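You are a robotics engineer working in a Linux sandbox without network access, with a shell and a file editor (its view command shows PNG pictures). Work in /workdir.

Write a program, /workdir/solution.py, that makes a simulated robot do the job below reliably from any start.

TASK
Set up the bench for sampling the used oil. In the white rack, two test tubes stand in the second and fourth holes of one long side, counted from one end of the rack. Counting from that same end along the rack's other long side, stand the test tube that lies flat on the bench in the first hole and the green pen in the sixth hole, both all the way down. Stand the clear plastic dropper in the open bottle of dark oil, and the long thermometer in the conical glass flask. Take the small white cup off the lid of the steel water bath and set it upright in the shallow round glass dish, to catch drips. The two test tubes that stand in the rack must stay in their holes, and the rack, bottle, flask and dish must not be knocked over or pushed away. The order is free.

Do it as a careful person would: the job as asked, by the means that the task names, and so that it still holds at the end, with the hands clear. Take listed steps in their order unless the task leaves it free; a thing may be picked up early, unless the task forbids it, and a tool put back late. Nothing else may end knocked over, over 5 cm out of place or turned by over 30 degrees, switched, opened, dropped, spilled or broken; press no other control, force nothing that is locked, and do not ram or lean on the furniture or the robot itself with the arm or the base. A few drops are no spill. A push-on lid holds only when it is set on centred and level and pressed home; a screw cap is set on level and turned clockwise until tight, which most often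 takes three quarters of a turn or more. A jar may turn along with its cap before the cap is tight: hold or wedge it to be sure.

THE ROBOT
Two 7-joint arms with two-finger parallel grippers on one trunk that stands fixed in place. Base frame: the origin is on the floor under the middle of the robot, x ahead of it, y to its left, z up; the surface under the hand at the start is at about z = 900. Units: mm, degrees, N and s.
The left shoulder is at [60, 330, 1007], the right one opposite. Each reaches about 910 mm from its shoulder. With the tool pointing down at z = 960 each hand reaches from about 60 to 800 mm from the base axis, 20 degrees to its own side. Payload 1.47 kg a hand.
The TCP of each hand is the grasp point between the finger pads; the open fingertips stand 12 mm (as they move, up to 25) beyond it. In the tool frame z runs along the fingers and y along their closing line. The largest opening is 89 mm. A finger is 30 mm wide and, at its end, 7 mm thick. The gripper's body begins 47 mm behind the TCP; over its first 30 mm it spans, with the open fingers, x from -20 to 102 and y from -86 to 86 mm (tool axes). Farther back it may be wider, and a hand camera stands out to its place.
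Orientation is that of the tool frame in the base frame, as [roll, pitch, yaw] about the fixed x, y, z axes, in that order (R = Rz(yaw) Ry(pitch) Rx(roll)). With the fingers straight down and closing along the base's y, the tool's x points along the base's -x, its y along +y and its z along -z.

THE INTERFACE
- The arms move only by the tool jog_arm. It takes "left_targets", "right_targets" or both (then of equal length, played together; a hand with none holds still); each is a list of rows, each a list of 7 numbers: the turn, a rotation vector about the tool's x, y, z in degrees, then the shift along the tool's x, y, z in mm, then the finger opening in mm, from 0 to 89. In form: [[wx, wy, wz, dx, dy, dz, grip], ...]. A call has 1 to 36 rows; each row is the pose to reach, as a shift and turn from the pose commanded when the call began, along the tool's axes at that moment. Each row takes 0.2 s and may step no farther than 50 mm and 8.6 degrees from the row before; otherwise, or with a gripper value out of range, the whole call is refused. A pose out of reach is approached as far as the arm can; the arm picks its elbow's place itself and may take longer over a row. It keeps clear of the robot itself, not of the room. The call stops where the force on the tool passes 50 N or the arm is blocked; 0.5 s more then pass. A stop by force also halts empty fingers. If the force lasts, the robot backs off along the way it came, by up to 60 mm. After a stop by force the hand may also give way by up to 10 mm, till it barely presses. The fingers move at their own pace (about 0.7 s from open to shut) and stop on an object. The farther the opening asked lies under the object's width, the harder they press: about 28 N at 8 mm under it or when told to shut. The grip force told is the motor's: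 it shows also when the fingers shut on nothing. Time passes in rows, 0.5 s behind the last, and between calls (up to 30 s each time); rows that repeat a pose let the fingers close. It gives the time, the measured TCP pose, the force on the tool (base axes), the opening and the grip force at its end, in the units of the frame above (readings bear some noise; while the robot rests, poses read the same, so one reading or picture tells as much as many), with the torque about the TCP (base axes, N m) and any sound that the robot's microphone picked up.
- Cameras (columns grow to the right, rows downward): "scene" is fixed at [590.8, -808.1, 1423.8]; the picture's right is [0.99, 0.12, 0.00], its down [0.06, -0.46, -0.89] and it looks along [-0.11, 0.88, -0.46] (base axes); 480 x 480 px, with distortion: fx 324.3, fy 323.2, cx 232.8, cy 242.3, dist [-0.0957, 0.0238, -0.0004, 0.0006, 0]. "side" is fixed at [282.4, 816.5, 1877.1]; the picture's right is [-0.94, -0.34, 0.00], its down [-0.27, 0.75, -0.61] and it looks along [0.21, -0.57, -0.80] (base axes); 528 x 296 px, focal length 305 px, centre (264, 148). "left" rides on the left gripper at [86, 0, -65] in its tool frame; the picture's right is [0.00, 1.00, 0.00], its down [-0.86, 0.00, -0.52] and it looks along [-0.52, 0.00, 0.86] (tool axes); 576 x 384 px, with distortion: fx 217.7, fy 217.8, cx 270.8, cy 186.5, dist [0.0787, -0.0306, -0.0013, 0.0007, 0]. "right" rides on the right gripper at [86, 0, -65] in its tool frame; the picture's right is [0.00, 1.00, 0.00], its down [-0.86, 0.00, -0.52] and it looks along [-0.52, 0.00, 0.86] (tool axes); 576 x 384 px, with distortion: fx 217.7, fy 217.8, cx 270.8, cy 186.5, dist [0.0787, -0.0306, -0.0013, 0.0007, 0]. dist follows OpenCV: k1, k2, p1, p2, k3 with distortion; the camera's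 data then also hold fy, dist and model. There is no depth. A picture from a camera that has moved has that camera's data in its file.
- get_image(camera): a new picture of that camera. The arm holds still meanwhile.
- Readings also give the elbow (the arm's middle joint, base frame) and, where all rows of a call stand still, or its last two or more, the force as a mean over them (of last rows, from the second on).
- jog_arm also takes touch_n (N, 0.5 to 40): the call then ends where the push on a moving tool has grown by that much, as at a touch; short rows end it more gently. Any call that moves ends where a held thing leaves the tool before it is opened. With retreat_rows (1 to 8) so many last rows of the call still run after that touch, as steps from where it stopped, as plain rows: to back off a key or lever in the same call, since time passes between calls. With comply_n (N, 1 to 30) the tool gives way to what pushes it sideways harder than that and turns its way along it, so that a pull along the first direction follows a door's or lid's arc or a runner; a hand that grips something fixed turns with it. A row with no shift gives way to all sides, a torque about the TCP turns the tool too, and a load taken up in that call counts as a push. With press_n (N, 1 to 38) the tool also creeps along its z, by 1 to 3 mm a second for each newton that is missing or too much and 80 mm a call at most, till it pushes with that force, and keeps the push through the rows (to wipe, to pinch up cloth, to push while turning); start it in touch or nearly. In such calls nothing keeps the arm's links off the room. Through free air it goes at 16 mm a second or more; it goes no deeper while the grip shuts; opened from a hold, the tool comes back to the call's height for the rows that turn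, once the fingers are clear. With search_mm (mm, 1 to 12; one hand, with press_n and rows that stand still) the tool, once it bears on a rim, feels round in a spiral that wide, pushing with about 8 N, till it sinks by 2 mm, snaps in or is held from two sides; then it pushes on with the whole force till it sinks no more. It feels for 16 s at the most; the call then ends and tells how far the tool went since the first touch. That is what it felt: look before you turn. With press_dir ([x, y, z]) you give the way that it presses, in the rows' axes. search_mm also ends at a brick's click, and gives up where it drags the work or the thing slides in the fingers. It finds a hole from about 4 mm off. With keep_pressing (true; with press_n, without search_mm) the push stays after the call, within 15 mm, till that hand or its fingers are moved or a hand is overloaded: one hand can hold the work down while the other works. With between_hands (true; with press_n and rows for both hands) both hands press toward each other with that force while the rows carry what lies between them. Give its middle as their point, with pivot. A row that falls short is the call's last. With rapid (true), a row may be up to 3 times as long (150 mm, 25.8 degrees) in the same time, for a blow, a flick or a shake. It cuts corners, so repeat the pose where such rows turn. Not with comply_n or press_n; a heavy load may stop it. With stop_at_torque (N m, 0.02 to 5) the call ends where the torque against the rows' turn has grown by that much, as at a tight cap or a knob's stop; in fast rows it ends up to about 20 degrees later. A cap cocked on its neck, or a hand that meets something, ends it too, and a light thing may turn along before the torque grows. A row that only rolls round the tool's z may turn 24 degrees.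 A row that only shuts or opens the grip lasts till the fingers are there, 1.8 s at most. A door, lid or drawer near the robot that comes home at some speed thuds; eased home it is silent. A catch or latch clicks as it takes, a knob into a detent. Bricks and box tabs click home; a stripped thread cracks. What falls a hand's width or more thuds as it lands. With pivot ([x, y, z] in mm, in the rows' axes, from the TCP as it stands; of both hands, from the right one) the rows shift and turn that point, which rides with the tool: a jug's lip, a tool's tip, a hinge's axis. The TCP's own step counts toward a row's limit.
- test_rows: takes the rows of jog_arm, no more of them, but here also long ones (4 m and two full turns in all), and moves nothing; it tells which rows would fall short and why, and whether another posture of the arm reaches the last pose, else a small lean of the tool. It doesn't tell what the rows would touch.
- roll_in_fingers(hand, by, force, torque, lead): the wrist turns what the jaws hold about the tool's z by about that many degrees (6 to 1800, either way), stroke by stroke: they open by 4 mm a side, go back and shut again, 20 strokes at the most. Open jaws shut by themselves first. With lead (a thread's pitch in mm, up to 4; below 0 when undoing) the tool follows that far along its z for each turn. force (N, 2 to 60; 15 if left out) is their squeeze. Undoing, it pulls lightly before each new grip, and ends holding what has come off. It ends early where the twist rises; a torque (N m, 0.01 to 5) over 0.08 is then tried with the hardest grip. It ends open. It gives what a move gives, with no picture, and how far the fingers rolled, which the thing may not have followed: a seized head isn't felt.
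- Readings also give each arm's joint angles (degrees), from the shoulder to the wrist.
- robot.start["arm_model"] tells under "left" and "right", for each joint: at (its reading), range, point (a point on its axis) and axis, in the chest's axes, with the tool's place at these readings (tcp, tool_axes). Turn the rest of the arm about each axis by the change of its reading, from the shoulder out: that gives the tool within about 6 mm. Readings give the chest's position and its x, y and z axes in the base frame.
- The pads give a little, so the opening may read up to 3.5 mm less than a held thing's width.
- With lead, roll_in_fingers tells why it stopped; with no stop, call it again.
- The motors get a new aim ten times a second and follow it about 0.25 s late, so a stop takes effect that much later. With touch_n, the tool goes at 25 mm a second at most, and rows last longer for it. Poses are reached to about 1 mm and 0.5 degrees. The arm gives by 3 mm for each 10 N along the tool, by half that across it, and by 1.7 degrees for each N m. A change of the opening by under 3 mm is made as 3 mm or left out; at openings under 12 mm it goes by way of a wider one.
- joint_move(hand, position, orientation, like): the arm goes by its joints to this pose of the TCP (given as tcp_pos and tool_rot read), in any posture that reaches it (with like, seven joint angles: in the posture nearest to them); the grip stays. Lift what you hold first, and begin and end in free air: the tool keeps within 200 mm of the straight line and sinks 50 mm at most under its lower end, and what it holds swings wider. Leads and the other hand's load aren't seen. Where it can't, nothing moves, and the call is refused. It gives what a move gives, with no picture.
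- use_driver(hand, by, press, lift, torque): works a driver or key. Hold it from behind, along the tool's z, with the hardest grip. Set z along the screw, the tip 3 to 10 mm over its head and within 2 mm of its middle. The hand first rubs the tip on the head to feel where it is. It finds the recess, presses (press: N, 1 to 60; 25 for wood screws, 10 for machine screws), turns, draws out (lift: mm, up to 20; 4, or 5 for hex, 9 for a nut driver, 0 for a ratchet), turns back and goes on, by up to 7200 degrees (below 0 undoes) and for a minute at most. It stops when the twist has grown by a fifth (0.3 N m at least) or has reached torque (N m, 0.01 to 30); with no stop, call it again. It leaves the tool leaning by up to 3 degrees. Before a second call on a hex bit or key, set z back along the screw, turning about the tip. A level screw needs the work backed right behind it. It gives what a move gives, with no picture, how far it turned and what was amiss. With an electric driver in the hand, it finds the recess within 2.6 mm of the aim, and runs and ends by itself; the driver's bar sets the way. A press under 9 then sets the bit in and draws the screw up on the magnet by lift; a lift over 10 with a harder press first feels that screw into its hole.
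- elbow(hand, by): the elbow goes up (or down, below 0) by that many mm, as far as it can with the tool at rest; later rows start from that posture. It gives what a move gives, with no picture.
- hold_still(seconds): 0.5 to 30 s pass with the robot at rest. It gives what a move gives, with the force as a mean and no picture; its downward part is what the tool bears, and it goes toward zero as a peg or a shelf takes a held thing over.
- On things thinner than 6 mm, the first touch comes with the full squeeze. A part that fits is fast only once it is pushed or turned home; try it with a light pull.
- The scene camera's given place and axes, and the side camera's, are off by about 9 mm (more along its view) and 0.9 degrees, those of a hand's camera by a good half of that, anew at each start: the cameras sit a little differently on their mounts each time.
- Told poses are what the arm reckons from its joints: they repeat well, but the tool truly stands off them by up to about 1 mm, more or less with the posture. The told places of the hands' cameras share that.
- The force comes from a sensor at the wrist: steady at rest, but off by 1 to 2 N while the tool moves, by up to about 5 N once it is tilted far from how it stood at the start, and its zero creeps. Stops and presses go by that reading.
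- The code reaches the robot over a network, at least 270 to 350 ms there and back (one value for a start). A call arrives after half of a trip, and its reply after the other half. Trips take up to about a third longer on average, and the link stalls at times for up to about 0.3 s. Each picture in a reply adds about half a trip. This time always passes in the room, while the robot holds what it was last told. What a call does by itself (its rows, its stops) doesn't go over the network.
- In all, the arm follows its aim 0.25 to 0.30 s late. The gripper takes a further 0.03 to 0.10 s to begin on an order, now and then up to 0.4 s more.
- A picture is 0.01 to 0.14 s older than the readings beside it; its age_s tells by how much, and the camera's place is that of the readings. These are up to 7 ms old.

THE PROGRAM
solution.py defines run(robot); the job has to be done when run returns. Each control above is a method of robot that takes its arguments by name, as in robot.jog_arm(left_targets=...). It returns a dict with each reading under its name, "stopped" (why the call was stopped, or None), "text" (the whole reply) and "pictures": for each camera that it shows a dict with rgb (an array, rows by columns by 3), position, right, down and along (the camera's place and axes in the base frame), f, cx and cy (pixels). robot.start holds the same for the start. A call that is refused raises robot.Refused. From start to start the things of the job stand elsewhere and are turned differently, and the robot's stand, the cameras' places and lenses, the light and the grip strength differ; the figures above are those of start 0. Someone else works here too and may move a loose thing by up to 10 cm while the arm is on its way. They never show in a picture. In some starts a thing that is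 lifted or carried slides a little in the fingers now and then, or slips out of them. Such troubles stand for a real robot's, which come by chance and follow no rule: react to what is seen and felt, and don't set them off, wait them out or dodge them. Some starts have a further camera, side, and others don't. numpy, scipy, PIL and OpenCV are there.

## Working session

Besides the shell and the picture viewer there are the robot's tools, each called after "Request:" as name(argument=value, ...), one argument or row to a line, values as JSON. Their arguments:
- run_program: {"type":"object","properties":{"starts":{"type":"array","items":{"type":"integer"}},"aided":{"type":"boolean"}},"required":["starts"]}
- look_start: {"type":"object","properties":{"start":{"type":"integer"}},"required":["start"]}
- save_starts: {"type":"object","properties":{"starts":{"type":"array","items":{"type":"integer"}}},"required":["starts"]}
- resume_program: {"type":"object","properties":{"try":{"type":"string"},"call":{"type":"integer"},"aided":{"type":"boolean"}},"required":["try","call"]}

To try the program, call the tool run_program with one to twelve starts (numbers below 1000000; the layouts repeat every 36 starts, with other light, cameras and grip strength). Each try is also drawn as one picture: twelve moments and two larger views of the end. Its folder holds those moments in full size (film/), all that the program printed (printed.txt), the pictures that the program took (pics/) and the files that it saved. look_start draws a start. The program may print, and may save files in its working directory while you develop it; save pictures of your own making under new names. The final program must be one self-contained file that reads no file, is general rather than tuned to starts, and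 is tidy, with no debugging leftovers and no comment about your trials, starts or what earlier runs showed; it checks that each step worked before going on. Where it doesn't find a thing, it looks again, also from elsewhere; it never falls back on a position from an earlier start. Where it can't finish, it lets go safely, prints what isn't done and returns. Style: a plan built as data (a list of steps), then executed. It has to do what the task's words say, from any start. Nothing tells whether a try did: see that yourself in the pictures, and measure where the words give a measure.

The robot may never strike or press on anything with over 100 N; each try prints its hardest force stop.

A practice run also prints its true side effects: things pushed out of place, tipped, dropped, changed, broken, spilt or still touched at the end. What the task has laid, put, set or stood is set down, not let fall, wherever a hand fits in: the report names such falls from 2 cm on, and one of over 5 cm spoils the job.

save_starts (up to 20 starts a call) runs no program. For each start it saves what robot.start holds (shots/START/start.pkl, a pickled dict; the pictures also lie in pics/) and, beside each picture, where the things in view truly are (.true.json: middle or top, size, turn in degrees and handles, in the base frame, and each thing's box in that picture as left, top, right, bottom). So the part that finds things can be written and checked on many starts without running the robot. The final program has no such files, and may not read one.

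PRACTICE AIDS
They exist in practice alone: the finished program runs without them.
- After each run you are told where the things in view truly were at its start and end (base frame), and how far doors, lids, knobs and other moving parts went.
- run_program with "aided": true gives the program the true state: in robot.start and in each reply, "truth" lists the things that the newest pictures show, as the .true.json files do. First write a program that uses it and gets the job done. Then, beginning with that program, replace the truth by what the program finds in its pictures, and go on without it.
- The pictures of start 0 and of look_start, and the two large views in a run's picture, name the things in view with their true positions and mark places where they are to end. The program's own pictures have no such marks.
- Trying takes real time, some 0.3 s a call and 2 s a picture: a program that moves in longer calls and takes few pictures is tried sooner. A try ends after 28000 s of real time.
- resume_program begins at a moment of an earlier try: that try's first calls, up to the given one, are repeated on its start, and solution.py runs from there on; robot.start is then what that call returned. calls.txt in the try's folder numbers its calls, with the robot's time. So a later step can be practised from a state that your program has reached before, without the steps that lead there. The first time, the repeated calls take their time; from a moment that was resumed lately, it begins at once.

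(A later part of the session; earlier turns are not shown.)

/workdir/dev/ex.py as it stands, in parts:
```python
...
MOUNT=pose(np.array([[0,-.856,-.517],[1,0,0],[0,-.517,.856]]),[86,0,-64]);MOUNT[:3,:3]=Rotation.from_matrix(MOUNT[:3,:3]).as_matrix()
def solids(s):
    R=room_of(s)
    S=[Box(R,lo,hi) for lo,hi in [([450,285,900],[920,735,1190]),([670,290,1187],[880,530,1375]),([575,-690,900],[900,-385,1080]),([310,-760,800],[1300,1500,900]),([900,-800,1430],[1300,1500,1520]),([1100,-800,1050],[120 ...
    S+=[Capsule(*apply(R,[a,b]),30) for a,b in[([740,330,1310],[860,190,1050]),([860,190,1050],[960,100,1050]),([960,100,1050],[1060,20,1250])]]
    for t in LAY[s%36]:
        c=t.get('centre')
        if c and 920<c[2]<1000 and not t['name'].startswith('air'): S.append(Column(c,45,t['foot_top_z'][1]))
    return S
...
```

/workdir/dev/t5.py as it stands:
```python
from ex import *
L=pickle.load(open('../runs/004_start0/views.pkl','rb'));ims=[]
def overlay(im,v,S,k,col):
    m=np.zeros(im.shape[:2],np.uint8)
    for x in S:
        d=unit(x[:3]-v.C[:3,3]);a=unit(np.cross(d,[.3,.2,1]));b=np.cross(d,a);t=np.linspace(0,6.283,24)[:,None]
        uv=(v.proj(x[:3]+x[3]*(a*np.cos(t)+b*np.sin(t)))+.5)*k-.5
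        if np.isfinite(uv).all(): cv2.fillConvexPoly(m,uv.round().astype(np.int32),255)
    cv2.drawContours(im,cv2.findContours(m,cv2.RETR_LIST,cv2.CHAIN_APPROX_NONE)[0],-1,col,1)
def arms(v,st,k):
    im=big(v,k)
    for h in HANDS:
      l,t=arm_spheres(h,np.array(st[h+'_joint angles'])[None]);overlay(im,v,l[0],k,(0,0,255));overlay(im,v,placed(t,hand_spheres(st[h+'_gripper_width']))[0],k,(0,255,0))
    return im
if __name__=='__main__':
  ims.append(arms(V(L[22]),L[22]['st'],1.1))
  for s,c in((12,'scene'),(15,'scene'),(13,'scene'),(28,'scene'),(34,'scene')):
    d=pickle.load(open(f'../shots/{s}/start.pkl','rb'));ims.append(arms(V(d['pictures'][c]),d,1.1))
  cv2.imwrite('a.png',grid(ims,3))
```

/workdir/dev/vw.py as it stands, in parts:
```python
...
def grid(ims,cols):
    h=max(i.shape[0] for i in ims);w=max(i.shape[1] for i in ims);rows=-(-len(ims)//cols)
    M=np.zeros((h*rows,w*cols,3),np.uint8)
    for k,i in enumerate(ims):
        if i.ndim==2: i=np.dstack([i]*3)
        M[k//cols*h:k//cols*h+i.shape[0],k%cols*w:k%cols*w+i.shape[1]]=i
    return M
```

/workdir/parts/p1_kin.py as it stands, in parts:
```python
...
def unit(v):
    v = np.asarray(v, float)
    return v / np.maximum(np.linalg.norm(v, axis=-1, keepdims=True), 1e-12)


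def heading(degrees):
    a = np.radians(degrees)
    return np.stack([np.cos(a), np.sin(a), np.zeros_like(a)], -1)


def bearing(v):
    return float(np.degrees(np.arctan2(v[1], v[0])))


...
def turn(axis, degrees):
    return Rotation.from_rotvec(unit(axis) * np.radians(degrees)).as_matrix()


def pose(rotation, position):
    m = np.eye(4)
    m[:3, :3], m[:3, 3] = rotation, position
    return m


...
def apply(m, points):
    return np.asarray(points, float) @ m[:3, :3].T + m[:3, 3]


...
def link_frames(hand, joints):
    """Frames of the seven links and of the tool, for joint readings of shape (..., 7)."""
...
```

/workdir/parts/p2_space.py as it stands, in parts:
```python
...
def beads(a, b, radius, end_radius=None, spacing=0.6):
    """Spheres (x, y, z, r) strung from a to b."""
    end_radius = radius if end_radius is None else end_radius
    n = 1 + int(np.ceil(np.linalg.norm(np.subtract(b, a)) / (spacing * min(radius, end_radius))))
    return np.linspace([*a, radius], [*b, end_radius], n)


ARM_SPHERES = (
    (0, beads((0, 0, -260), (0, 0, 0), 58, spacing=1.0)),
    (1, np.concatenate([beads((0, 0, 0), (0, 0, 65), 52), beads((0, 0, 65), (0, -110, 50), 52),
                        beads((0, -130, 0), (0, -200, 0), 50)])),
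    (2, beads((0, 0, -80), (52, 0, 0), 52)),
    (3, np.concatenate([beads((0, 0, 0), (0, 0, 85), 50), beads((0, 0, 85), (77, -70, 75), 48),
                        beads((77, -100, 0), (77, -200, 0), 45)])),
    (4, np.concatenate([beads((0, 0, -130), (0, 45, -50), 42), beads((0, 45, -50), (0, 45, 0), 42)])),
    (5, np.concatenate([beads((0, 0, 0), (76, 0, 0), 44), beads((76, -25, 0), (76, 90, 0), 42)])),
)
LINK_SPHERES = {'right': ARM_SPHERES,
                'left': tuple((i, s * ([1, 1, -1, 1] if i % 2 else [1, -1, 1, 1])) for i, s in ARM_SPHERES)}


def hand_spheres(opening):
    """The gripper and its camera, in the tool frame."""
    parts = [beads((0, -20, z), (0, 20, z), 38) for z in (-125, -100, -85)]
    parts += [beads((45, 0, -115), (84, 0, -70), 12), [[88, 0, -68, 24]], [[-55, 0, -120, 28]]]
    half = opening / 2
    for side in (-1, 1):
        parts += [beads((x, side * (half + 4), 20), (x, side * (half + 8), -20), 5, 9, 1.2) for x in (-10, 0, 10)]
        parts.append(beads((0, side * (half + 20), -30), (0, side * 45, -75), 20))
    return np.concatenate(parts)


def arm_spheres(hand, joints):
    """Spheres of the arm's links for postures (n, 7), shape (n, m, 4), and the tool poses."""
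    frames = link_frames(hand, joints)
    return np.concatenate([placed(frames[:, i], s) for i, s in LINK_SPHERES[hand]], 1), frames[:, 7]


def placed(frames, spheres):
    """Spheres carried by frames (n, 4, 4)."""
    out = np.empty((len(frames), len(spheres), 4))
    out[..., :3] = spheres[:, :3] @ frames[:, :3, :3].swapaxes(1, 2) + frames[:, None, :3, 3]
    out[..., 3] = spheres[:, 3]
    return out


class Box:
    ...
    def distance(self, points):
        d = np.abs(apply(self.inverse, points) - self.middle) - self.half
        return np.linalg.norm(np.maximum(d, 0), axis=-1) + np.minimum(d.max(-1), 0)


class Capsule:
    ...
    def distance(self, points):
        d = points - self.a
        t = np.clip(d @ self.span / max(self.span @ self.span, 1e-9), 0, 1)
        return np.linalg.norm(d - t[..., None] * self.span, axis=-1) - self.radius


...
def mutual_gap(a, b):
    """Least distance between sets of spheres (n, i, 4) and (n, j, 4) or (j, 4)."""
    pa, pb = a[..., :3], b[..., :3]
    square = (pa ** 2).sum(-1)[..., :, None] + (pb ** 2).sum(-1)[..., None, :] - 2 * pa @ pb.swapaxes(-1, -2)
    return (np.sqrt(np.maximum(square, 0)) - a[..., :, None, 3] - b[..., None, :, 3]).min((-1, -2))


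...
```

```bash
cd /workdir/dev; cat > t6.py <<'E'
from ex import *
np.set_printoptions(precision=0)
S=solids(0)
for run in('004','005'):
  C=pickle.load(open(f'../runs/{run}_start0/calls.pkl','rb'));t=0;prev=pickle.load(open('../shots/0/start.pkl','rb'))
  for n,k,r in C:
    if n=='joint_move':
        h=k['hand'];q=np.array(r[h+'_joint angles']);p=np.array(prev[h+'_joint angles']);l=np.array(k['like'])
        def info(l):
          F=link_frames(h,np.linspace(p,l,30));P=F[:,7,:3,3];dev=Capsule(P[0],P[-1],0).distance(P).max();sink=min(P[0,2],P[-1,2])-P[:,2].min()
          L,T=arm_spheres(h,np.linspace(p,l,30));A=np.concatenate([L,placed(T,hand_spheres(89))],1)
          lo,to=arm_spheres(OTHER[h],np.array(prev[OTHER[h]+'_joint angles'])[None]);o=np.concatenate([lo[0],placed(to,hand_spheres(89))[0]])
          return f"dev {dev:.0f} sink {sink:.0f} elbow {F[-1,3,:3,3]} room {gap(A,S).min():.0f} trunk {gap(A[:,BASE_COLUMN:],TRUNK).min():.0f} other {mutual_gap(A,o).min():.0f} self {mutual_gap(A[:,BEYOND_ELBOW:],A[:,:NEAR_SHOULDER]).min():.0f}"
        e=np.abs(q-l).max()
        if e>4 and abs(l[1])>1: print(h[0],round(e),info(l),'\n      GOT',info(q))
        elif abs(l[1])>45: print(h[0],'ok',info(l))
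    t=r['time'];prev=r
E
python3 t6.py
```

```text
l 5 dev 37 sink 0 elbow [ -26.  408. 1281.] room 168 trunk 134 other 222 self 122 
      GOT dev 40 sink 0 elbow [ -28.  398. 1283.] room 164 trunk 134 other 222 self 125
r ok dev 45 sink 23 elbow [ 272. -221. 1185.] room 27 trunk 194 other 211 self 133
r 10 dev 48 sink 30 elbow [ 242. -507. 1163.] room 46 trunk 195 other 227 self 133 
      GOT dev 62 sink 30 elbow [ 207. -508. 1195.] room 32 trunk 195 other 227 self 133
r ok dev 5 sink 0 elbow [ 266. -458. 1180.] room 73 trunk 210 other 456 self 133
r ok dev 19 sink 9 elbow [ 234. -459. 1211.] room 36 trunk 210 other 378 self 133
r ok dev 1 sink 0 elbow [ 231. -459. 1214.] room 67 trunk 210 other 333 self 129
r ok dev 20 sink 0 elbow [ 271. -428. 1193.] room 32 trunk 210 other 333 self 130
r ok dev 1 sink 0 elbow [ 275. -431. 1187.] room 39 trunk 210 other 451 self 133
r ok dev 2 sink 0 elbow [ 209. -498. 1203.] room 41 trunk 210 other 451 self 133
l 5 dev 11 sink 0 elbow [  95.  361. 1301.] room 62 trunk 194 other 184 self 133 
      GOT dev 10 sink 0 elbow [  94.  356. 1302.] room 62 trunk 194 other 184 self 133
l ok dev 61 sink 46 elbow [  70.  534. 1224.] room 112 trunk 123 other 104 self 133
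l 131 dev 146 sink 0 elbow [  37.  622. 1060.] room 26 trunk 124 other 139 self 133 
      GOT dev 156 sink 48 elbow [ 141.  473. 1255.] room -29 trunk 124 other 135 self 133
l ok dev 60 sink 0 elbow [ -83.  187. 1225.] room 34 trunk 96 other 417 self 133
l ok dev 3 sink 0 elbow [ -70.  190. 1236.] room 38 trunk 98 other 419 self 133
l ok dev 43 sink 0 elbow [-169.  356. 1195.] room 38 trunk 105 other 423 self 131
l 5 dev 37 sink 0 elbow [ -26.  408. 1281.] room 168 trunk 134 other 154 self 122 
      GOT dev 41 sink 0 elbow [ -28.  397. 1283.] room 163 trunk 134 other 154 self 126
r ok dev 52 sink 44 elbow [ 177. -521. 1203.] room 41 trunk 210 other 291 self 133
l 45 dev 70 sink 9 elbow [  77.  453. 1277.] room 48 trunk 195 other 476 self 126 
      GOT dev 48 sink 0 elbow [   8.  383. 1295.] room 65 trunk 185 other 476 self 126
l ok dev 218 sink 0 elbow [ 122.   70. 1139.] room 38 trunk 92 other 216 self 132
l 121 dev 17 sink 1 elbow [ 252.  125. 1105.] room 27 trunk 152 other 357 self 133 
      GOT dev 222 sink 163 elbow [ -92.  385. 1257.] room -64 trunk 154 other 466 self 133
l 121 dev 350 sink 321 elbow [ 241.   96. 1038.] room -96 trunk 157 other 313 self 133 
      GOT dev 13 sink 7 elbow [ -14.  378. 1291.] room 10 trunk 194 other 472 self 133
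l 25 dev 19 sink 0 elbow [-152.  431. 1190.] room 26 trunk 194 other 473 self 133 
      GOT dev 48 sink 23 elbow [-118.  335. 1245.] room 10 trunk 183 other 471 self 133
l 7 dev 31 sink 0 elbow [-198.  426. 1121.] room 87 trunk 183 other 471 self 133 
      GOT dev 23 sink 0 elbow [-186.  409. 1154.] room 87 trunk 183 other 471 self 133
l ok dev 85 sink 0 elbow [-171.  443. 1157.] room 92 trunk 153 other 417 self 133
```

```bash
cd /workdir/dev; cat > t7.py <<'E'
from t5 import *
L=pickle.load(open('../runs/005_start0/views.pkl','rb'));print([(i,p['cam'][0],p['tag']) for i,p in enumerate(L)])
ims=[arms(V(p),p['st'],1.4)[:, 100:700] for p in L if p['tag'][:3] in('arm','han')]
cv2.imwrite('a.png',grid(ims,3))
E
python3 t7.py
```

```text
[(0, 'r', 'rack 240 -40'), (1, 'r', 'rack 260 -30'), (2, 'l', 'rack 240 -40'), (3, 'l', 'rack 260 -30'), (4, 'l', 'cup 280 -50'), (5, 'l', 'cup 280 -50'), (6, 'l', 'cup 330 -80'), (7, 'l', 'cup 260 -20'), (8, 'l', 'arm [-20, 0, 0, 45, 0, 45, 0]'), (9, 'l', 'arm [-110, 0, 0, 45, 0, 45, 0]'), (10, 'l', 'arm [-20, 0, 0, 90, 0, 0, 0]'), (11, 'l', 'hand side'), (12, 'l', 'hand top')]
```

View /workdir/dev/a.png

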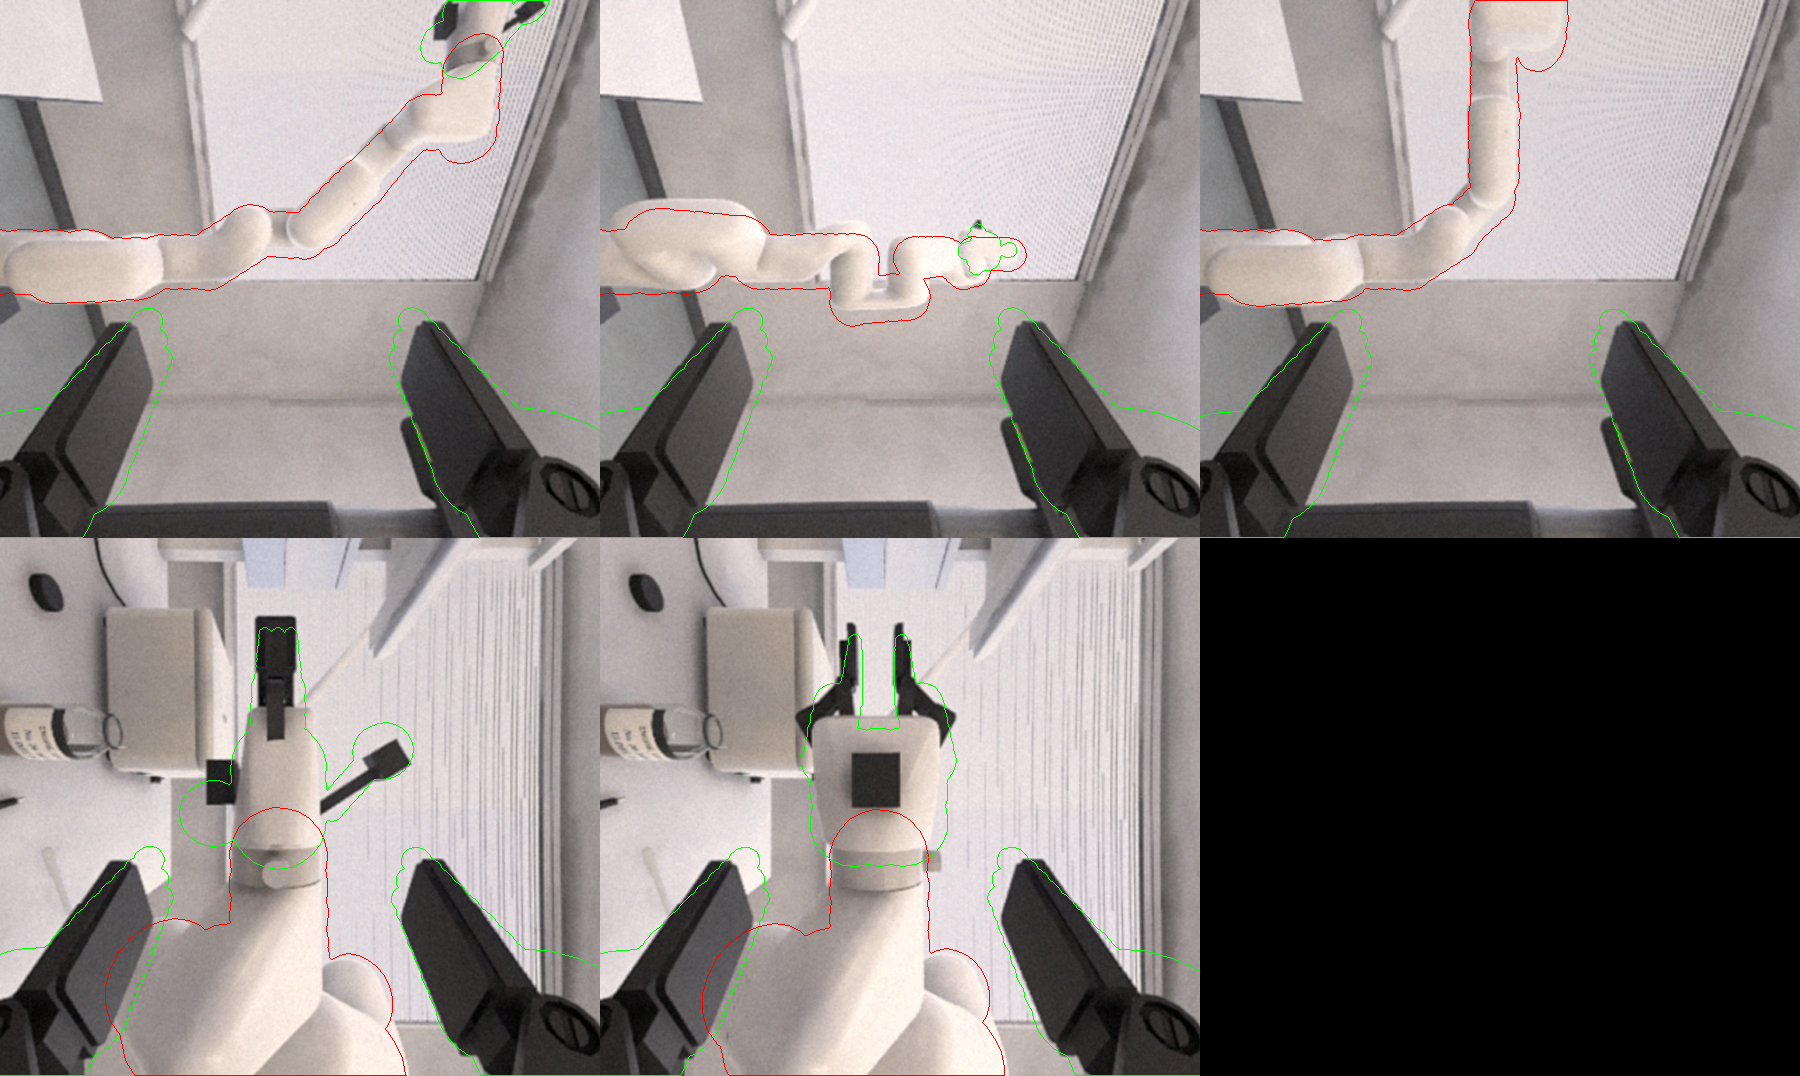

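```bash
cd /workdir; python3 - <<'E'
s=open('parts/p2_space.py').read()
a=s.index('ARM_SPHERES = (');b=s.index('LINK_SPHERES =')
s=s[:a]+'''ARM_SPHERES = (
    (0, beads((0, 0, -260), (0, 0, 0), 58, spacing=1.0)),
    (1, np.concatenate([beads((0, 0, 0), (0, 0, 80), 54), beads((0, 0, 80), (0, -120, 65), 54),
                        beads((0, -130, 0), (0, -200, 0), 50)])),
    (2, beads((0, 0, -80), (52, 0, 0), 52)),
    (3, np.concatenate([beads((0, 0, 0), (0, 0, 85), 50), beads((0, 0, 85), (77, -80, 80), 48),
                        beads((77, -100, 0), (77, -200, 0), 45)])),
    (4, np.concatenate([beads((0, 0, -130), (0, 50, -50), 42), beads((0, 50, -50), (0, 50, 0), 43)])),
    (5, np.concatenate([beads((0, 0, 0), (76, -15, 0), 45), beads((76, -15, 0), (76, 85, 0), 41),
                        [[45, 35, 0, 40]]])),
)
'''+s[b:]
a=s.index('def hand_spheres');b=s.index('def arm_spheres')
s=s[:a]+'''def fingertip(opening):
    """How far the fingertips stand beyond the TCP."""
    return 25.3 - 13.1 * (abs(opening - 20.0) / 69.0) ** 2.2


def hand_spheres(opening):
    """The gripper and its camera, in the tool frame."""
    parts = [beads((0, -29, -68), (0, 29, -68), 24), beads((0, -23, -95), (0, 23, -95), 31),
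             beads((0, -15, -125), (0, 15, -125), 38), beads((40, 0, -130), (90, 0, -90), 11, spacing=1.5),
             [[95, 0, -82, 26], [-43, 0, -100, 27], [0, 45, -160, 15], [0, -45, -160, 15]]]
    half, tip = opening / 2, fingertip(opening)
    for side in (-1, 1):
        parts += [beads((-11, side * (half + 3.5), tip - 4), (11, side * (half + 3.5), tip - 4), 4, spacing=2)]
        parts += [beads((x, side * (half + 7), tip - 17), (x, side * (half + 8), tip - 48), 8, spacing=1.4)
                  for x in (-7, 7)]
        parts += [beads((0, side * (half + 15), tip - 56), (0, side * (48 + 0.55 * half), -50), 15, spacing=1.2),
                  [[0, side * (42 + 0.3 * half), -66, 16]]]
    return np.concatenate(parts)


'''+s[b:]
open('parts/p2_space.py','w').write(s)
E
cat > parts/p3_view.py <<'E'
# ---------------------------------------------------------------- pictures

BENCH_Z = 900.0


class Mount:
    """Where a hand camera sits in the tool frame; it starts as told and is refined on the rack."""

    def __init__(self, told):
        self.told, self.change = told, np.zeros(6)
        self.sightings, self.calibrated = [], False

    def matrix(self, change=None):
        change = self.change if change is None else change
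        return self.told @ pose(Rotation.from_rotvec(change[3:], degrees=True).as_matrix(), change[:3])


def picture_pose(picture):
    axes = np.stack([picture['right'], picture['down'], picture['along']], 1)
    return pose(Rotation.from_matrix(axes).as_matrix(), picture['position'])


class View:
    """A picture with its camera; that of a hand is placed by the tool's pose and the mount."""

    def __init__(self, picture, hand=None, tool=None, mount=None, opening=89.0):
        self.rgb = np.asarray(picture['rgb'])
        self.hand, self.tool, self.mount, self.opening = hand, tool, mount, opening
        self.told = picture_pose(picture)
        self.focal = np.array([picture['f'], picture.get('fy', picture['f'])])
        self.centre = np.array([picture['cx'], picture['cy']])
        self.dist = np.array(picture.get('dist', np.zeros(5)), float)
        self.layers = {}

    @property
    def camera(self):
        return self.told if self.hand is None else self.tool @ self.mount.matrix()

    @property
    def eye(self):
        return self.camera[:3, 3]

    def project(self, points, camera=None):
        """Pixels of points (..., 3); far outside the picture for what lies behind or beside the camera."""
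        camera = self.camera if camera is None else camera
        p = (points - camera[:3, 3]) @ camera[:3, :3]
        depth = np.maximum(p[..., 2], 1e-3)
        x, y = p[..., 0] / depth, p[..., 1] / depth
        r2 = np.minimum(x * x + y * y, 2.8)
        k1, k2, p1, p2, k3 = self.dist
        scale = 1 + r2 * (k1 + r2 * (k2 + r2 * k3))
        u = x * scale + 2 * p1 * x * y + p2 * (r2 + 2 * x * x)
        v = y * scale + 2 * p2 * x * y + p1 * (r2 + 2 * y * y)
        pixels = np.stack([u, v], -1) * self.focal + self.centre
        pixels[(r2 >= 2.8) | (p[..., 2] < 1)] = -1000.0
        return pixels

    def rays(self, pixels):
        """Directions in the camera's frame, with a depth of one."""
        lens = np.array([[self.focal[0], 0, self.centre[0]], [0, self.focal[1], self.centre[1]], [0, 0, 1]])
        flat = cv2.undistortPoints(np.asarray(pixels, float).reshape(-1, 1, 2), lens, self.dist)[:, 0]
        return np.c_[flat, np.ones(len(flat))]

    def layer(self, name):
        if name not in self.layers:
            self.layers[name] = getattr(self, 'make_' + name)()
        return self.layers[name]

    def make_colour(self):
        return np.log(self.rgb.astype(np.float32) + 12)

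    def make_light(self):
        return np.log(self.rgb.astype(np.float32) @ np.float32([0.3, 0.5, 0.2]) + 12)

    def make_clear(self):
        """One where the picture shows the room, zero on the hand's own gripper and at the border."""
        clear = np.zeros(self.rgb.shape[:2], np.uint8)
        clear[2:-2, 2:-2] = 1
        if self.hand is not None:
            half, tip = self.opening / 2, fingertip(self.opening)
            boxes = [((-25, -55, -150), (25, 55, -45))]
            for side in (-1, 1):
                boxes += [((-16, side * (half - 1), tip + 1), (16, side * (half + 8), tip - 60)),
                          ((-16, side * half, tip - 12), (16, side * (half + 16), tip - 60)),
                          ((-18, side * (half + 2), tip - 42), (18, side * (half + 30), -60)),
                          ((-10, side * (half + 10), -32), (10, side * (63 + 0.55 * half), -60))]
            slack = 1.5 if self.mount.calibrated else 7.0
            for a, b in boxes:
                low, high = np.minimum(a, b) - slack, np.maximum(a, b) + slack
                solid = np.stack(np.meshgrid(*np.linspace(low, high, 7).T), -1).reshape(-1, 3)
                pixels = self.project(solid, self.mount.matrix())
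                pixels = pixels[pixels[:, 0] > -900]
                if len(pixels) > 2:
                    cv2.fillConvexPoly(clear, cv2.convexHull(pixels.astype(np.int32)), 0)
        return clear.astype(np.float32)

    def read(self, name, pixels):
        """A layer's values at pixels (..., 2)."""
        shape = pixels.shape[:-1]
        flat = pixels.reshape(-1, 2).astype(np.float32)
        padded = np.zeros((-(-len(flat) // 1024) * 1024, 2), np.float32)
        padded[:len(flat)] = flat
        border = cv2.BORDER_CONSTANT if name == 'clear' else cv2.BORDER_REPLICATE
        values = cv2.remap(self.layer(name), padded.reshape(-1, 1024, 2), None, cv2.INTER_LINEAR, borderMode=border)
        return values.reshape(-1, *values.shape[2:])[:len(flat)].reshape(shape + values.shape[2:])

    def sees(self, points):
        return self.read('clear', self.project(np.asarray(points, float))) > 0.99

    def grain(self, points):
        """How many mm a pixel spans at these points."""
        return np.linalg.norm(points - self.eye, axis=-1) / self.focal[0]


class Patch:
    """A level grid of points, onto which pictures are laid."""

    def __init__(self, centre, size, step, yaw=0.0):
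        self.step, self.yaw = step, yaw
        self.axes = np.array([heading(yaw), heading(yaw + 90.0)])
        self.shape = tuple(int(n) for n in np.ceil(np.broadcast_to(size, 2) / step))
        self.origin = np.array(centre, float) - (np.array(self.shape) - 1) / 2 * step @ self.axes
        self.points = self.at(np.stack(np.indices(self.shape), -1))

    def at(self, index):
        return self.origin + np.asarray(index, float) * self.step @ self.axes

    def lay(self, view, name):
        """The layer as it falls on the grid, and where the view covers the grid."""
        pixels = view.project(self.points)
        return view.read(name, pixels), (view.read('clear', pixels) > 0.99).astype(np.float32)


def blur(image, sigma):
    return cv2.GaussianBlur(image, (0, 0), sigma)


def correlate(image, kernel):
    return cv2.filter2D(image, -1, np.float32(kernel), borderType=cv2.BORDER_CONSTANT)


def slopes(image):
    return cv2.Sobel(image, -1, 0, 1, scale=0.125), cv2.Sobel(image, -1, 1, 0, scale=0.125)


def peaks(score, count, spacing):
    """Indices of the highest local maxima."""
    score, found = score.copy(), []
    for _ in range(count):
        i, j = np.unravel_index(np.argmax(score), score.shape)
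        found.append((int(i), int(j)))
        cv2.circle(score, (int(j), int(i)), int(spacing), -1e9, -1)
    return found


def summit(values):
    """Place of the maximum along the last axis, between samples, and its height."""
    i = np.clip(values.argmax(-1), 1, values.shape[-1] - 2)[..., None]
    a, b, c = (np.take_along_axis(values, i + k, -1)[..., 0] for k in (-1, 0, 1))
    return i[..., 0] + np.clip(0.5 * (a - c) / np.minimum(a - 2 * b + c, -1e-9), -1, 1), b


def onto_level(rays, camera, z):
    """Where rays of a camera meet the level z."""
    d = rays @ camera[:3, :3].T
    return camera[:3, 3] + d * ((z - camera[2, 3]) / d[:, 2])[:, None]
E
cat > dev/dv.py <<'E'
from ex import *
def tool_of(st,h): return pose(Rotation.from_euler('xyz',st[h+'_tool_rot'],degrees=True).as_matrix(),st[h+'_tcp_pos'])
def load(runs):
    M={h:Mount(MOUNT) for h in HANDS};out=[]
    for r in runs:
        for p in pickle.load(open(glob.glob(f'/workdir/runs/{r}_*/views.pkl')[0],'rb')):
            h=p['cam'] if p['cam'] in HANDS else None
            v=View(p,h,tool_of(p['st'],h),M[h],p['st'][h+'_gripper_width']) if h else View(p);v.tag=p['tag'];v.st=p['st'];out.append(v)
    return out,M
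def startviews(s,M=None):
    d=pickle.load(open(f'/workdir/shots/{s}/start.pkl','rb'));M=M or {h:Mount(MOUNT) for h in HANDS}
    return [View(p,c,tool_of(d,c),M[c]) if c in HANDS else View(p) for c,p in d['pictures'].items()]
def pj(v,P):
    uv=v.project(np.array(P,float).reshape(-1,3));uv[uv[:,0]<-900]=np.nan;return uv
View.proj=pj;View.C=property(lambda v:v.camera)
def ortho(v,P):
    pix=v.project(P.points).astype(np.float32);return cv2.remap(np.ascontiguousarray(v.rgb[...,::-1]),pix,None,cv2.INTER_CUBIC)
def u8(a,lo,hi): return np.clip((a-lo)/(hi-lo)*255,0,255).astype(np.uint8)
E
cat > dev/t8.py <<'E'
from dv import *
L,M=load(['004','005']);P=Patch([653,7,975],(110,240),.6,3)
ims=[ortho(v,P) for v in L+startviews(0,M) if v.sees([[653,7,975]])[0] and v.hand and np.linalg.norm(v.eye-[653,7,975])<620]
cv2.imwrite('a.png',grid(ims[:16],4))
E
cd dev; python3 t8.py
```

```text
(no output)
```

View /workdir/dev/a.png

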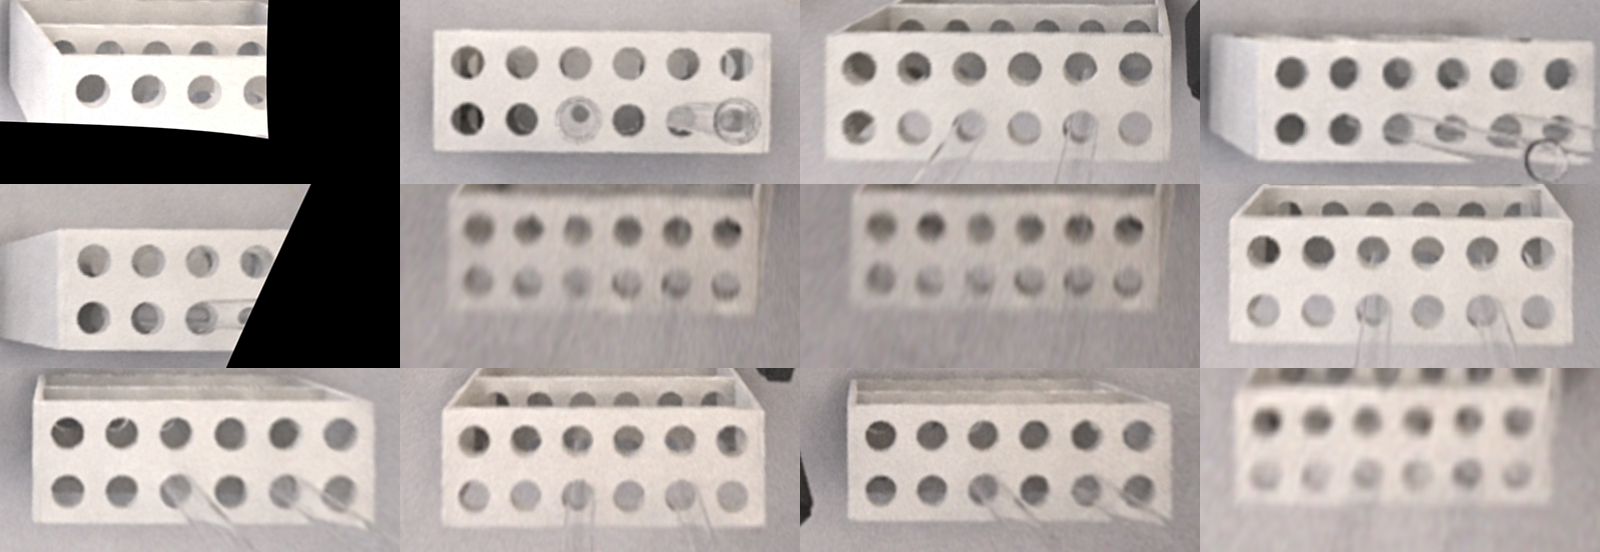

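```bash
cd /workdir; python3 - <<'E'
s=open('parts/p3_view.py').read()
s=s.replace("""        self.sightings, self.calibrated = [], False
""","""        self.fingers, self.sightings = None, []
""").replace("slack = 1.5 if self.mount.calibrated else 7.0","slack = 2.0")
s=s.replace("""    def make_clear(self):""","""    def make_grey(self):
        return self.rgb.astype(np.float32) @ np.float32([0.3, 0.5, 0.2])

    def make_clear(self):""").replace("return np.log(self.rgb.astype(np.float32) @ np.float32([0.3, 0.5, 0.2]) + 12)","return np.log(self.layer('grey') + 12)")
s=s.replace("it starts as told and is refined on the rack","it starts as told and is refined on the fingers and the rack")
s+='''

class Trace:
    """Edges (bright toward the outward side) or dark lines, looked for across a curve as a view shows it."""

    def __init__(self, view, points, tangents, outward, reach, kind, camera=None, layer='grey', sigma=0.8):
        self.view = view
        start = view.project(points, camera)
        along = unit(view.project(points + 0.2 * tangents, camera) - start)
        self.normal = along[:, ::-1] * [1, -1]
        self.normal *= np.sign(((view.project(points + 0.2 * outward, camera) - start) * self.normal).sum(1))[:, None]
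        steps = np.arange(-reach - 3.0, reach + 3.01, 0.5)
        line = start[:, None] + steps[:, None] * self.normal[:, None]
        profile = np.mean([view.read(layer, line + k * along[:, None]) for k in (-1, 0, 1)], 0)
        response = ndimage.gaussian_filter1d(profile, 2 * sigma, axis=1, order=1 if kind == 'edge' else 2)
        where, self.strength = summit(response[:, 6:-6] * (1 - 0.4 * (steps[6:-6] / reach) ** 2))
        self.pixels = start + (0.5 * where - reach)[:, None] * self.normal
        self.seen = view.read('clear', self.pixels) > 0.99

    def misses(self, points, camera=None):
        """By how many pixels the curve lies outward of what was found."""
        return ((self.view.project(points, camera) - self.pixels) * self.normal).sum(1)


def circle(count):
    """Outward and tangent directions round a level circle."""
    angles = np.arange(count) * 360.0 / count
    return heading(angles), heading(angles + 90)
'''
open('parts/p3_view.py','w').write(s)
E
cat > parts/p4_calib.py <<'E'
# ---------------------------------------------------------------- the rack, and the hand cameras' true places

RACK_TOP = 975.0
RACK_SIZE = (192.0, 68.0)
HOLE_LEVEL = 973.5  # the middle of the top plate
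HOLE_RADIUS = 9.5
HOLES = np.array([[30.0 * (k - 2.5), side * 16.0, 0.0] for side in (-1, 1) for k in range(6)])


def finger_outline():
    """Points on the outline of the open fingers, with tangents and outward directions (tool frame)."""
    inner, outer, tip = 44.35, 51.0, 12.2
    edges = (((15, inner + 1.5, tip), (15, outer - 1.5, tip), (0, 0, 1), 4),
             ((12, inner, tip), (-12, inner, tip), (0, -1, 0.5), 12),
             ((-15, inner, tip - 5), (-15, inner, tip - 45), (0, -1, 0), 16),
             ((15, outer, tip - 3), (15, outer, tip - 20), (0, 1, 0), 10))
    rows = [(p * flip, unit(np.subtract(b, a)) * flip, np.array(out) * flip)
            for flip in (np.array([1, 1, 1]), np.array([1, -1, 1])) for a, b, out, n in edges
            for p in np.linspace(a, b, n)]
    return [np.array(column) for column in zip(*rows)]


def fit_mount_to_fingers(view):
    """Finds the camera's shift on its mount from how the open fingers show in a picture."""
    points, tangents, outward = finger_outline()
    mount, best = view.mount, np.zeros(3)
    for span, step, pixels in (((14, 14, 28), 2.0, 3.0), ((3, 3, 5), 0.7, 1.5)):
        shifts = np.stack(np.meshgrid(*[np.arange(-s, s + 0.1, step) for s in span]), -1).reshape(-1, 3) + best
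        camera = mount.matrix(np.zeros(6))
        normal = Trace(view, points, tangents, outward, 2, 'edge', camera).normal
        at = view.project(points - (shifts @ camera[:3, :3].T)[:, None], camera)
        bright, dark = view.read('light', at + pixels * normal), view.read('light', at - pixels * normal)
        best = shifts[np.clip(bright - dark, -0.3, 0.7).mean(1).argmax()]
    mount.change = np.r_[best, 0, 0, 0]
    mount.fingers = Trace(view, points, tangents, outward, 3, 'edge', mount.matrix())
    refit_mounts([mount])


def refit_mounts(mounts):
    """Fits the mounts to the fingers' outlines and to all sightings of the rack's holes.

    Gives the rack's frame for each run of sightings, and the typical miss in pixels."""
    outline = finger_outline()[0]
    runs = {}
    for mount in mounts:
        for run, frame, _, _, _ in mount.sightings:
            runs.setdefault(run, frame)

    def frames(x):
        moves = x[7 * len(mounts):].reshape(-1, 3)
        return {run: frame @ pose(turn(UP, m[2]), [m[0], m[1], 0]) for (run, frame), m in zip(runs.items(), moves)}

    def hole_misses(x):
        racks = frames(x)
        return [((view.project(apply(racks[run], HOLES), view.tool @ mount.matrix(x[7 * k:7 * k + 6])) - pixels)
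                 * good[:, None]).ravel()
                for k, mount in enumerate(mounts) for run, _, view, pixels, good in mount.sightings]

    def misses(x):
        out = hole_misses(x)
        for k, mount in enumerate(mounts):
            change, spread = x[7 * k:7 * k + 6], x[7 * k + 6]
            weight = 0.4 * np.clip(mount.fingers.strength / 8, 0, 1)
            out += [(mount.fingers.misses(outline, mount.matrix(change)) + spread) * weight,
                    change / [30, 30, 30, 1, 1, 1] * (0.5 if mount.sightings else 3.0), [spread * 0.3]]
        return np.concatenate(out)

    start = np.concatenate([np.r_[mount.change, 0] for mount in mounts] + [np.zeros(3 * len(runs))])
    x = least_squares(misses, start, loss='soft_l1', f_scale=0.4, diff_step=None, x_scale='jac').x
    for k, mount in enumerate(mounts):
        mount.change = x[7 * k:7 * k + 6]
    left_over = np.abs(np.concatenate(hole_misses(x) + [[0.0]]))
    return frames(x), float(np.median(left_over[left_over > 0])) if left_over.any() else 0.0


def hole_map(patch, view):
    """How much each place of the patch looks like a hole in a bright plate, and where the view covers it."""
    light, cover = patch.lay(view, 'light')
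    di, dj = slopes(blur(light, 0.8 / patch.step))
    size = np.hypot(di, dj) + 0.012 * patch.step
    n = int(HOLE_RADIUS / patch.step) + 3
    i, j = np.indices((2 * n + 1, 2 * n + 1)) - n
    r = np.maximum(np.hypot(i, j), 1e-6)
    ring = np.exp(-0.5 * ((r * patch.step - HOLE_RADIUS + 0.5) / 1.3) ** 2)
    ring /= ring.sum()
    score = correlate(di / size * cover, ring * i / r) + correlate(dj / size * cover, ring * j / r)
    steep = (view.eye[2] - HOLE_LEVEL) / np.linalg.norm(patch.points - view.eye, axis=-1)
    worth = np.float32(np.clip((2.8 - view.grain(patch.points) / np.sqrt(np.maximum(steep, 0.01))) / 1.2, 0, 1))
    return score * worth, correlate(cover, ring) * worth


def search_rack(views, patch, yaws):
    """The best place and turn of the twelve holes within the patch: the rack's frame and its score."""
    maps = [hole_map(patch, view) for view in views]
    holes = sum(m[0] for m in maps) / (sum(m[1] for m in maps) + 0.15)
    beyond = np.array([[end * 105.0, side * 16.0, 0] for end in (-1, 1) for side in (-1, 1)])
    best = (-1.0, None)
    for yaw in yaws:
        total = np.zeros_like(holes)
        for point, weight in [(p, 1.0) for p in HOLES] + [(p, -0.5) for p in beyond]:
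            di, dj = patch.axes @ turn(UP, yaw) @ point / patch.step
            total += weight * cv2.warpAffine(holes, np.array([[1, 0, -dj], [0, 1, -di]]), holes.shape[::-1])
        index = np.unravel_index(total.argmax(), total.shape)
        if total[index] / 12 > best[0]:
            best = (float(total[index]) / 12, pose(turn(UP, yaw), patch.at(index)))
    return best[1], best[0]


def sight_holes(view, frame):
    """Pixels of the holes' middles in a view, given the rack's frame to a few mm, and which are sure."""
    outward, tangents = circle(28)
    middles = apply(frame, HOLES)
    good = np.zeros(12, bool)
    for k, middle in enumerate(middles):
        for reach in (4.0, 2.0):
            pixels = max(1.5, reach / view.grain(middle))
            trace = Trace(view, middle + HOLE_RADIUS * outward, tangents, outward, pixels, 'edge', layer='light')
            found = onto_level(view.rays(trace.pixels), view.camera, HOLE_LEVEL) - middle
            off = np.linalg.norm(found, axis=1) - HOLE_RADIUS
            weight = np.clip(trace.strength / 0.008, 0, 1) * trace.seen
            design, fit = np.c_[outward[:, :2], np.ones(28)], np.zeros(3)
            for _ in range(6):
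                w = weight / (1 + ((off - design @ fit) / 0.7) ** 2)
                fit = np.linalg.solve(design.T @ (w[:, None] * design) + np.diag([0.05, 0.05, 1]), design.T @ (w * off))
            middle += [fit[0], fit[1], 0]
        good[k] = w.sum() > 14 and trace.seen.mean() > 0.9
    return view.project(middles), good
E
cat > dev/t9.py <<'E'
from dv import *
L,M=load(['004','005']);sv=startviews(0,M)
for v in sv:
    if v.hand: t=time.time();fit_mount_to_fingers(v);print(v.hand,M[v.hand].change,time.time()-t)
vs=[v for v in L+sv if v.hand and v.sees([[653,7,975]])[0] and np.linalg.norm(v.eye-[653,7,975])<450]
t=time.time();F,sc=search_rack(vs[:4],Patch([650,-50,HOLE_LEVEL],(600,900),2.),range(0,180,3));print(F[:3,3],bearing(F[:3,0]),sc,time.time()-t)
for v in vs:
    f,s=search_rack([v],Patch(F[:3,3],240,1.5),bearing(F[:3,0])+np.arange(-3,4));px,g=sight_holes(v,f)
    print(v.hand,v.tag if hasattr(v,'tag') else '',f[:3,3],round(s,2),g.sum())
    if g.sum()>5: M[v.hand].sightings.append((0,F,v,px,g))
fr,e=refit_mounts(list(M.values()));print(fr[0][:3,3],bearing(fr[0][:3,0]),e,[m.change for m in M.values()])
A=[]
for h,m in M.items():
  print(h,'finger',m.fingers.misses(finger_outline()[0],m.matrix()).round(1))
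  for _,_,v,px,g in m.sightings:
    d=apply(np.linalg.inv(fr[0]),onto_level(v.rays(px),v.camera,HOLE_LEVEL))-HOLES;print(d[g].mean(0),d[g].std(0));d[~g]=np.nan;A.append(d)
print(np.nanmean(A,0)[:,:2].T)
pickle.dump({h:m.change for h,m in M.items()},open('m0.pkl','wb'))
ims=[]
for v in sv:
  if v.hand:
    im=big(v,2.5);im[cv2.resize(v.layer('clear'),None,fx=2.5,fy=2.5)<.5,0]+=40
    for p in v.project(finger_outline()[0],v.mount.matrix()): cv2.circle(im,tuple(((p+.5)*2.5-.5).round().astype(int)),1,(0,0,255),-1)
    ims.append(im[540:])
cv2.imwrite('a.png',grid(ims,1))
E
cd dev; python3 t9.py
```

```text
right [-0.12  1.95 20.21  0.    0.03  0.03] 0.12165379524230957
left [0.93 3.14 5.79 0.03 0.07 0.17] 0.06692647933959961
[655.    7.  973.5] 92.99999999999999 0.671414295832316 0.4941542148590088
right pen 260 0 [652.75   6.25 973.5 ] 0.24 3
right rack 260 0 [652.75   6.25 973.5 ] 0.6 12
right rack 220 -45 [655.75   6.25 973.5 ] 0.65 12
right bottle 260 0 [654.25   7.75 973.5 ] 0.63 12
right bottle 190 20 [655.75 -53.75 973.5 ] 0.44 7
right rack 240 -40 [655.75   7.75 973.5 ] 0.63 12
right rack 260 -30 [652.75   7.75 973.5 ] 0.68 12
left rack 240 -40 [655.75   7.75 973.5 ] 0.67 12
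left rack 260 -30 [654.25   9.25 973.5 ] 0.69 12
[653.7    6.49 973.5 ] 92.56432684572405 0.3742564217999558 [array([-0.5 ,  2.37,  6.02, -0.47,  0.79,  0.14]), array([-0.39,  2.48, 19.68,  0.02,  0.24,  0.02])]
left finger [ 0.9  0.9  0.8  0.8 -0.5 -0.6 -0.5 -0.5 -0.5 -0.5 -0.4 -0.4 -0.5 -0.3 -0.2 -0.1 -0.3 -0.2 -0.3 -0.3 -0.2 -0.4 -0.4 -0.5 -0.3 -0.5 -0.5 -0.3  0.4  0.6 -0.6 -4.2 -0.4 -0.5 -0.5 -0.4 -0.5 -0.5 -0.5
 -0.5 -1.7 -1.7  0.8  0.7  0.6  0.6 -0.6 -0.9 -0.9 -0.8 -0.8 -0.9 -0.9 -0.9 -0.7 -0.7 -0.7 -0.7 -0.3 -0.3 -0.2 -0.1 -0.1 -0.2 -0.2 -0.  -0.1  0.   0.1  0.3  3.4  5.2  2.8  4.8 -0.  -0.1 -0.1 -0.8
 -0.4 -0.4 -0.5 -0.5 -1.6 -1.8]
[-0.31  0.41  0.  ] [0.2  0.41 0.  ]
[0.55 0.01 0.  ] [0.27 0.28 0.  ]
right finger [ 2.6  2.7  2.8  2.7  1.1  0.8  0.9  0.9  0.5  0.8  0.8  0.7  0.8  0.6  0.7  0.8 -0.2 -0.3 -0.2 -0.3 -0.2 -0.3 -0.3 -0.3 -0.1 -0.3 -1.6  1.1  1.7 -3.4 -0.4  0.2 -0.5 -0.5 -0.6 -0.5 -0.5 -0.5 -0.6
 -0.8 -0.8 -1.1  2.4  2.4  2.3  2.3  0.2 -0.1  0.   0.   0.1  0.1  0.   0.   0.2  0.1  0.1  0.3 -0.6 -0.5 -0.6 -0.6 -0.6 -0.8 -0.7 -0.6 -0.6 -0.7 -2.1  1.8 -3.2 -4.  -1.4  2.  -0.1 -0.1 -0.1 -0.1
 -0.1 -0.1 -0.  -0.  -0.2 -0.3]
[-0.89  0.01  0.  ] [0.63 0.97 0.  ]
[-0.25 -0.84  0.  ] [0.34 0.46 0.  ]
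[-0.09  0.56  0.  ] [0.35 0.36 0.  ]
[-60.39   1.01   0.  ] [0.38 0.35 0.  ]
[ 0.26 -0.61  0.  ] [0.38 0.44 0.  ]
[0.58 0.16 0.  ] [0.34 0.29 0.  ]
[[-7.75  0.05 -7.68 -7.43 -7.51  0.16 -0.28 -0.11 -7.62 -7.54 -7.61  0.25]
 [-0.18 -0.23  0.45  0.06  0.19 -0.57 -0.23  0.05  0.18  0.17  0.35  0.06]]
```

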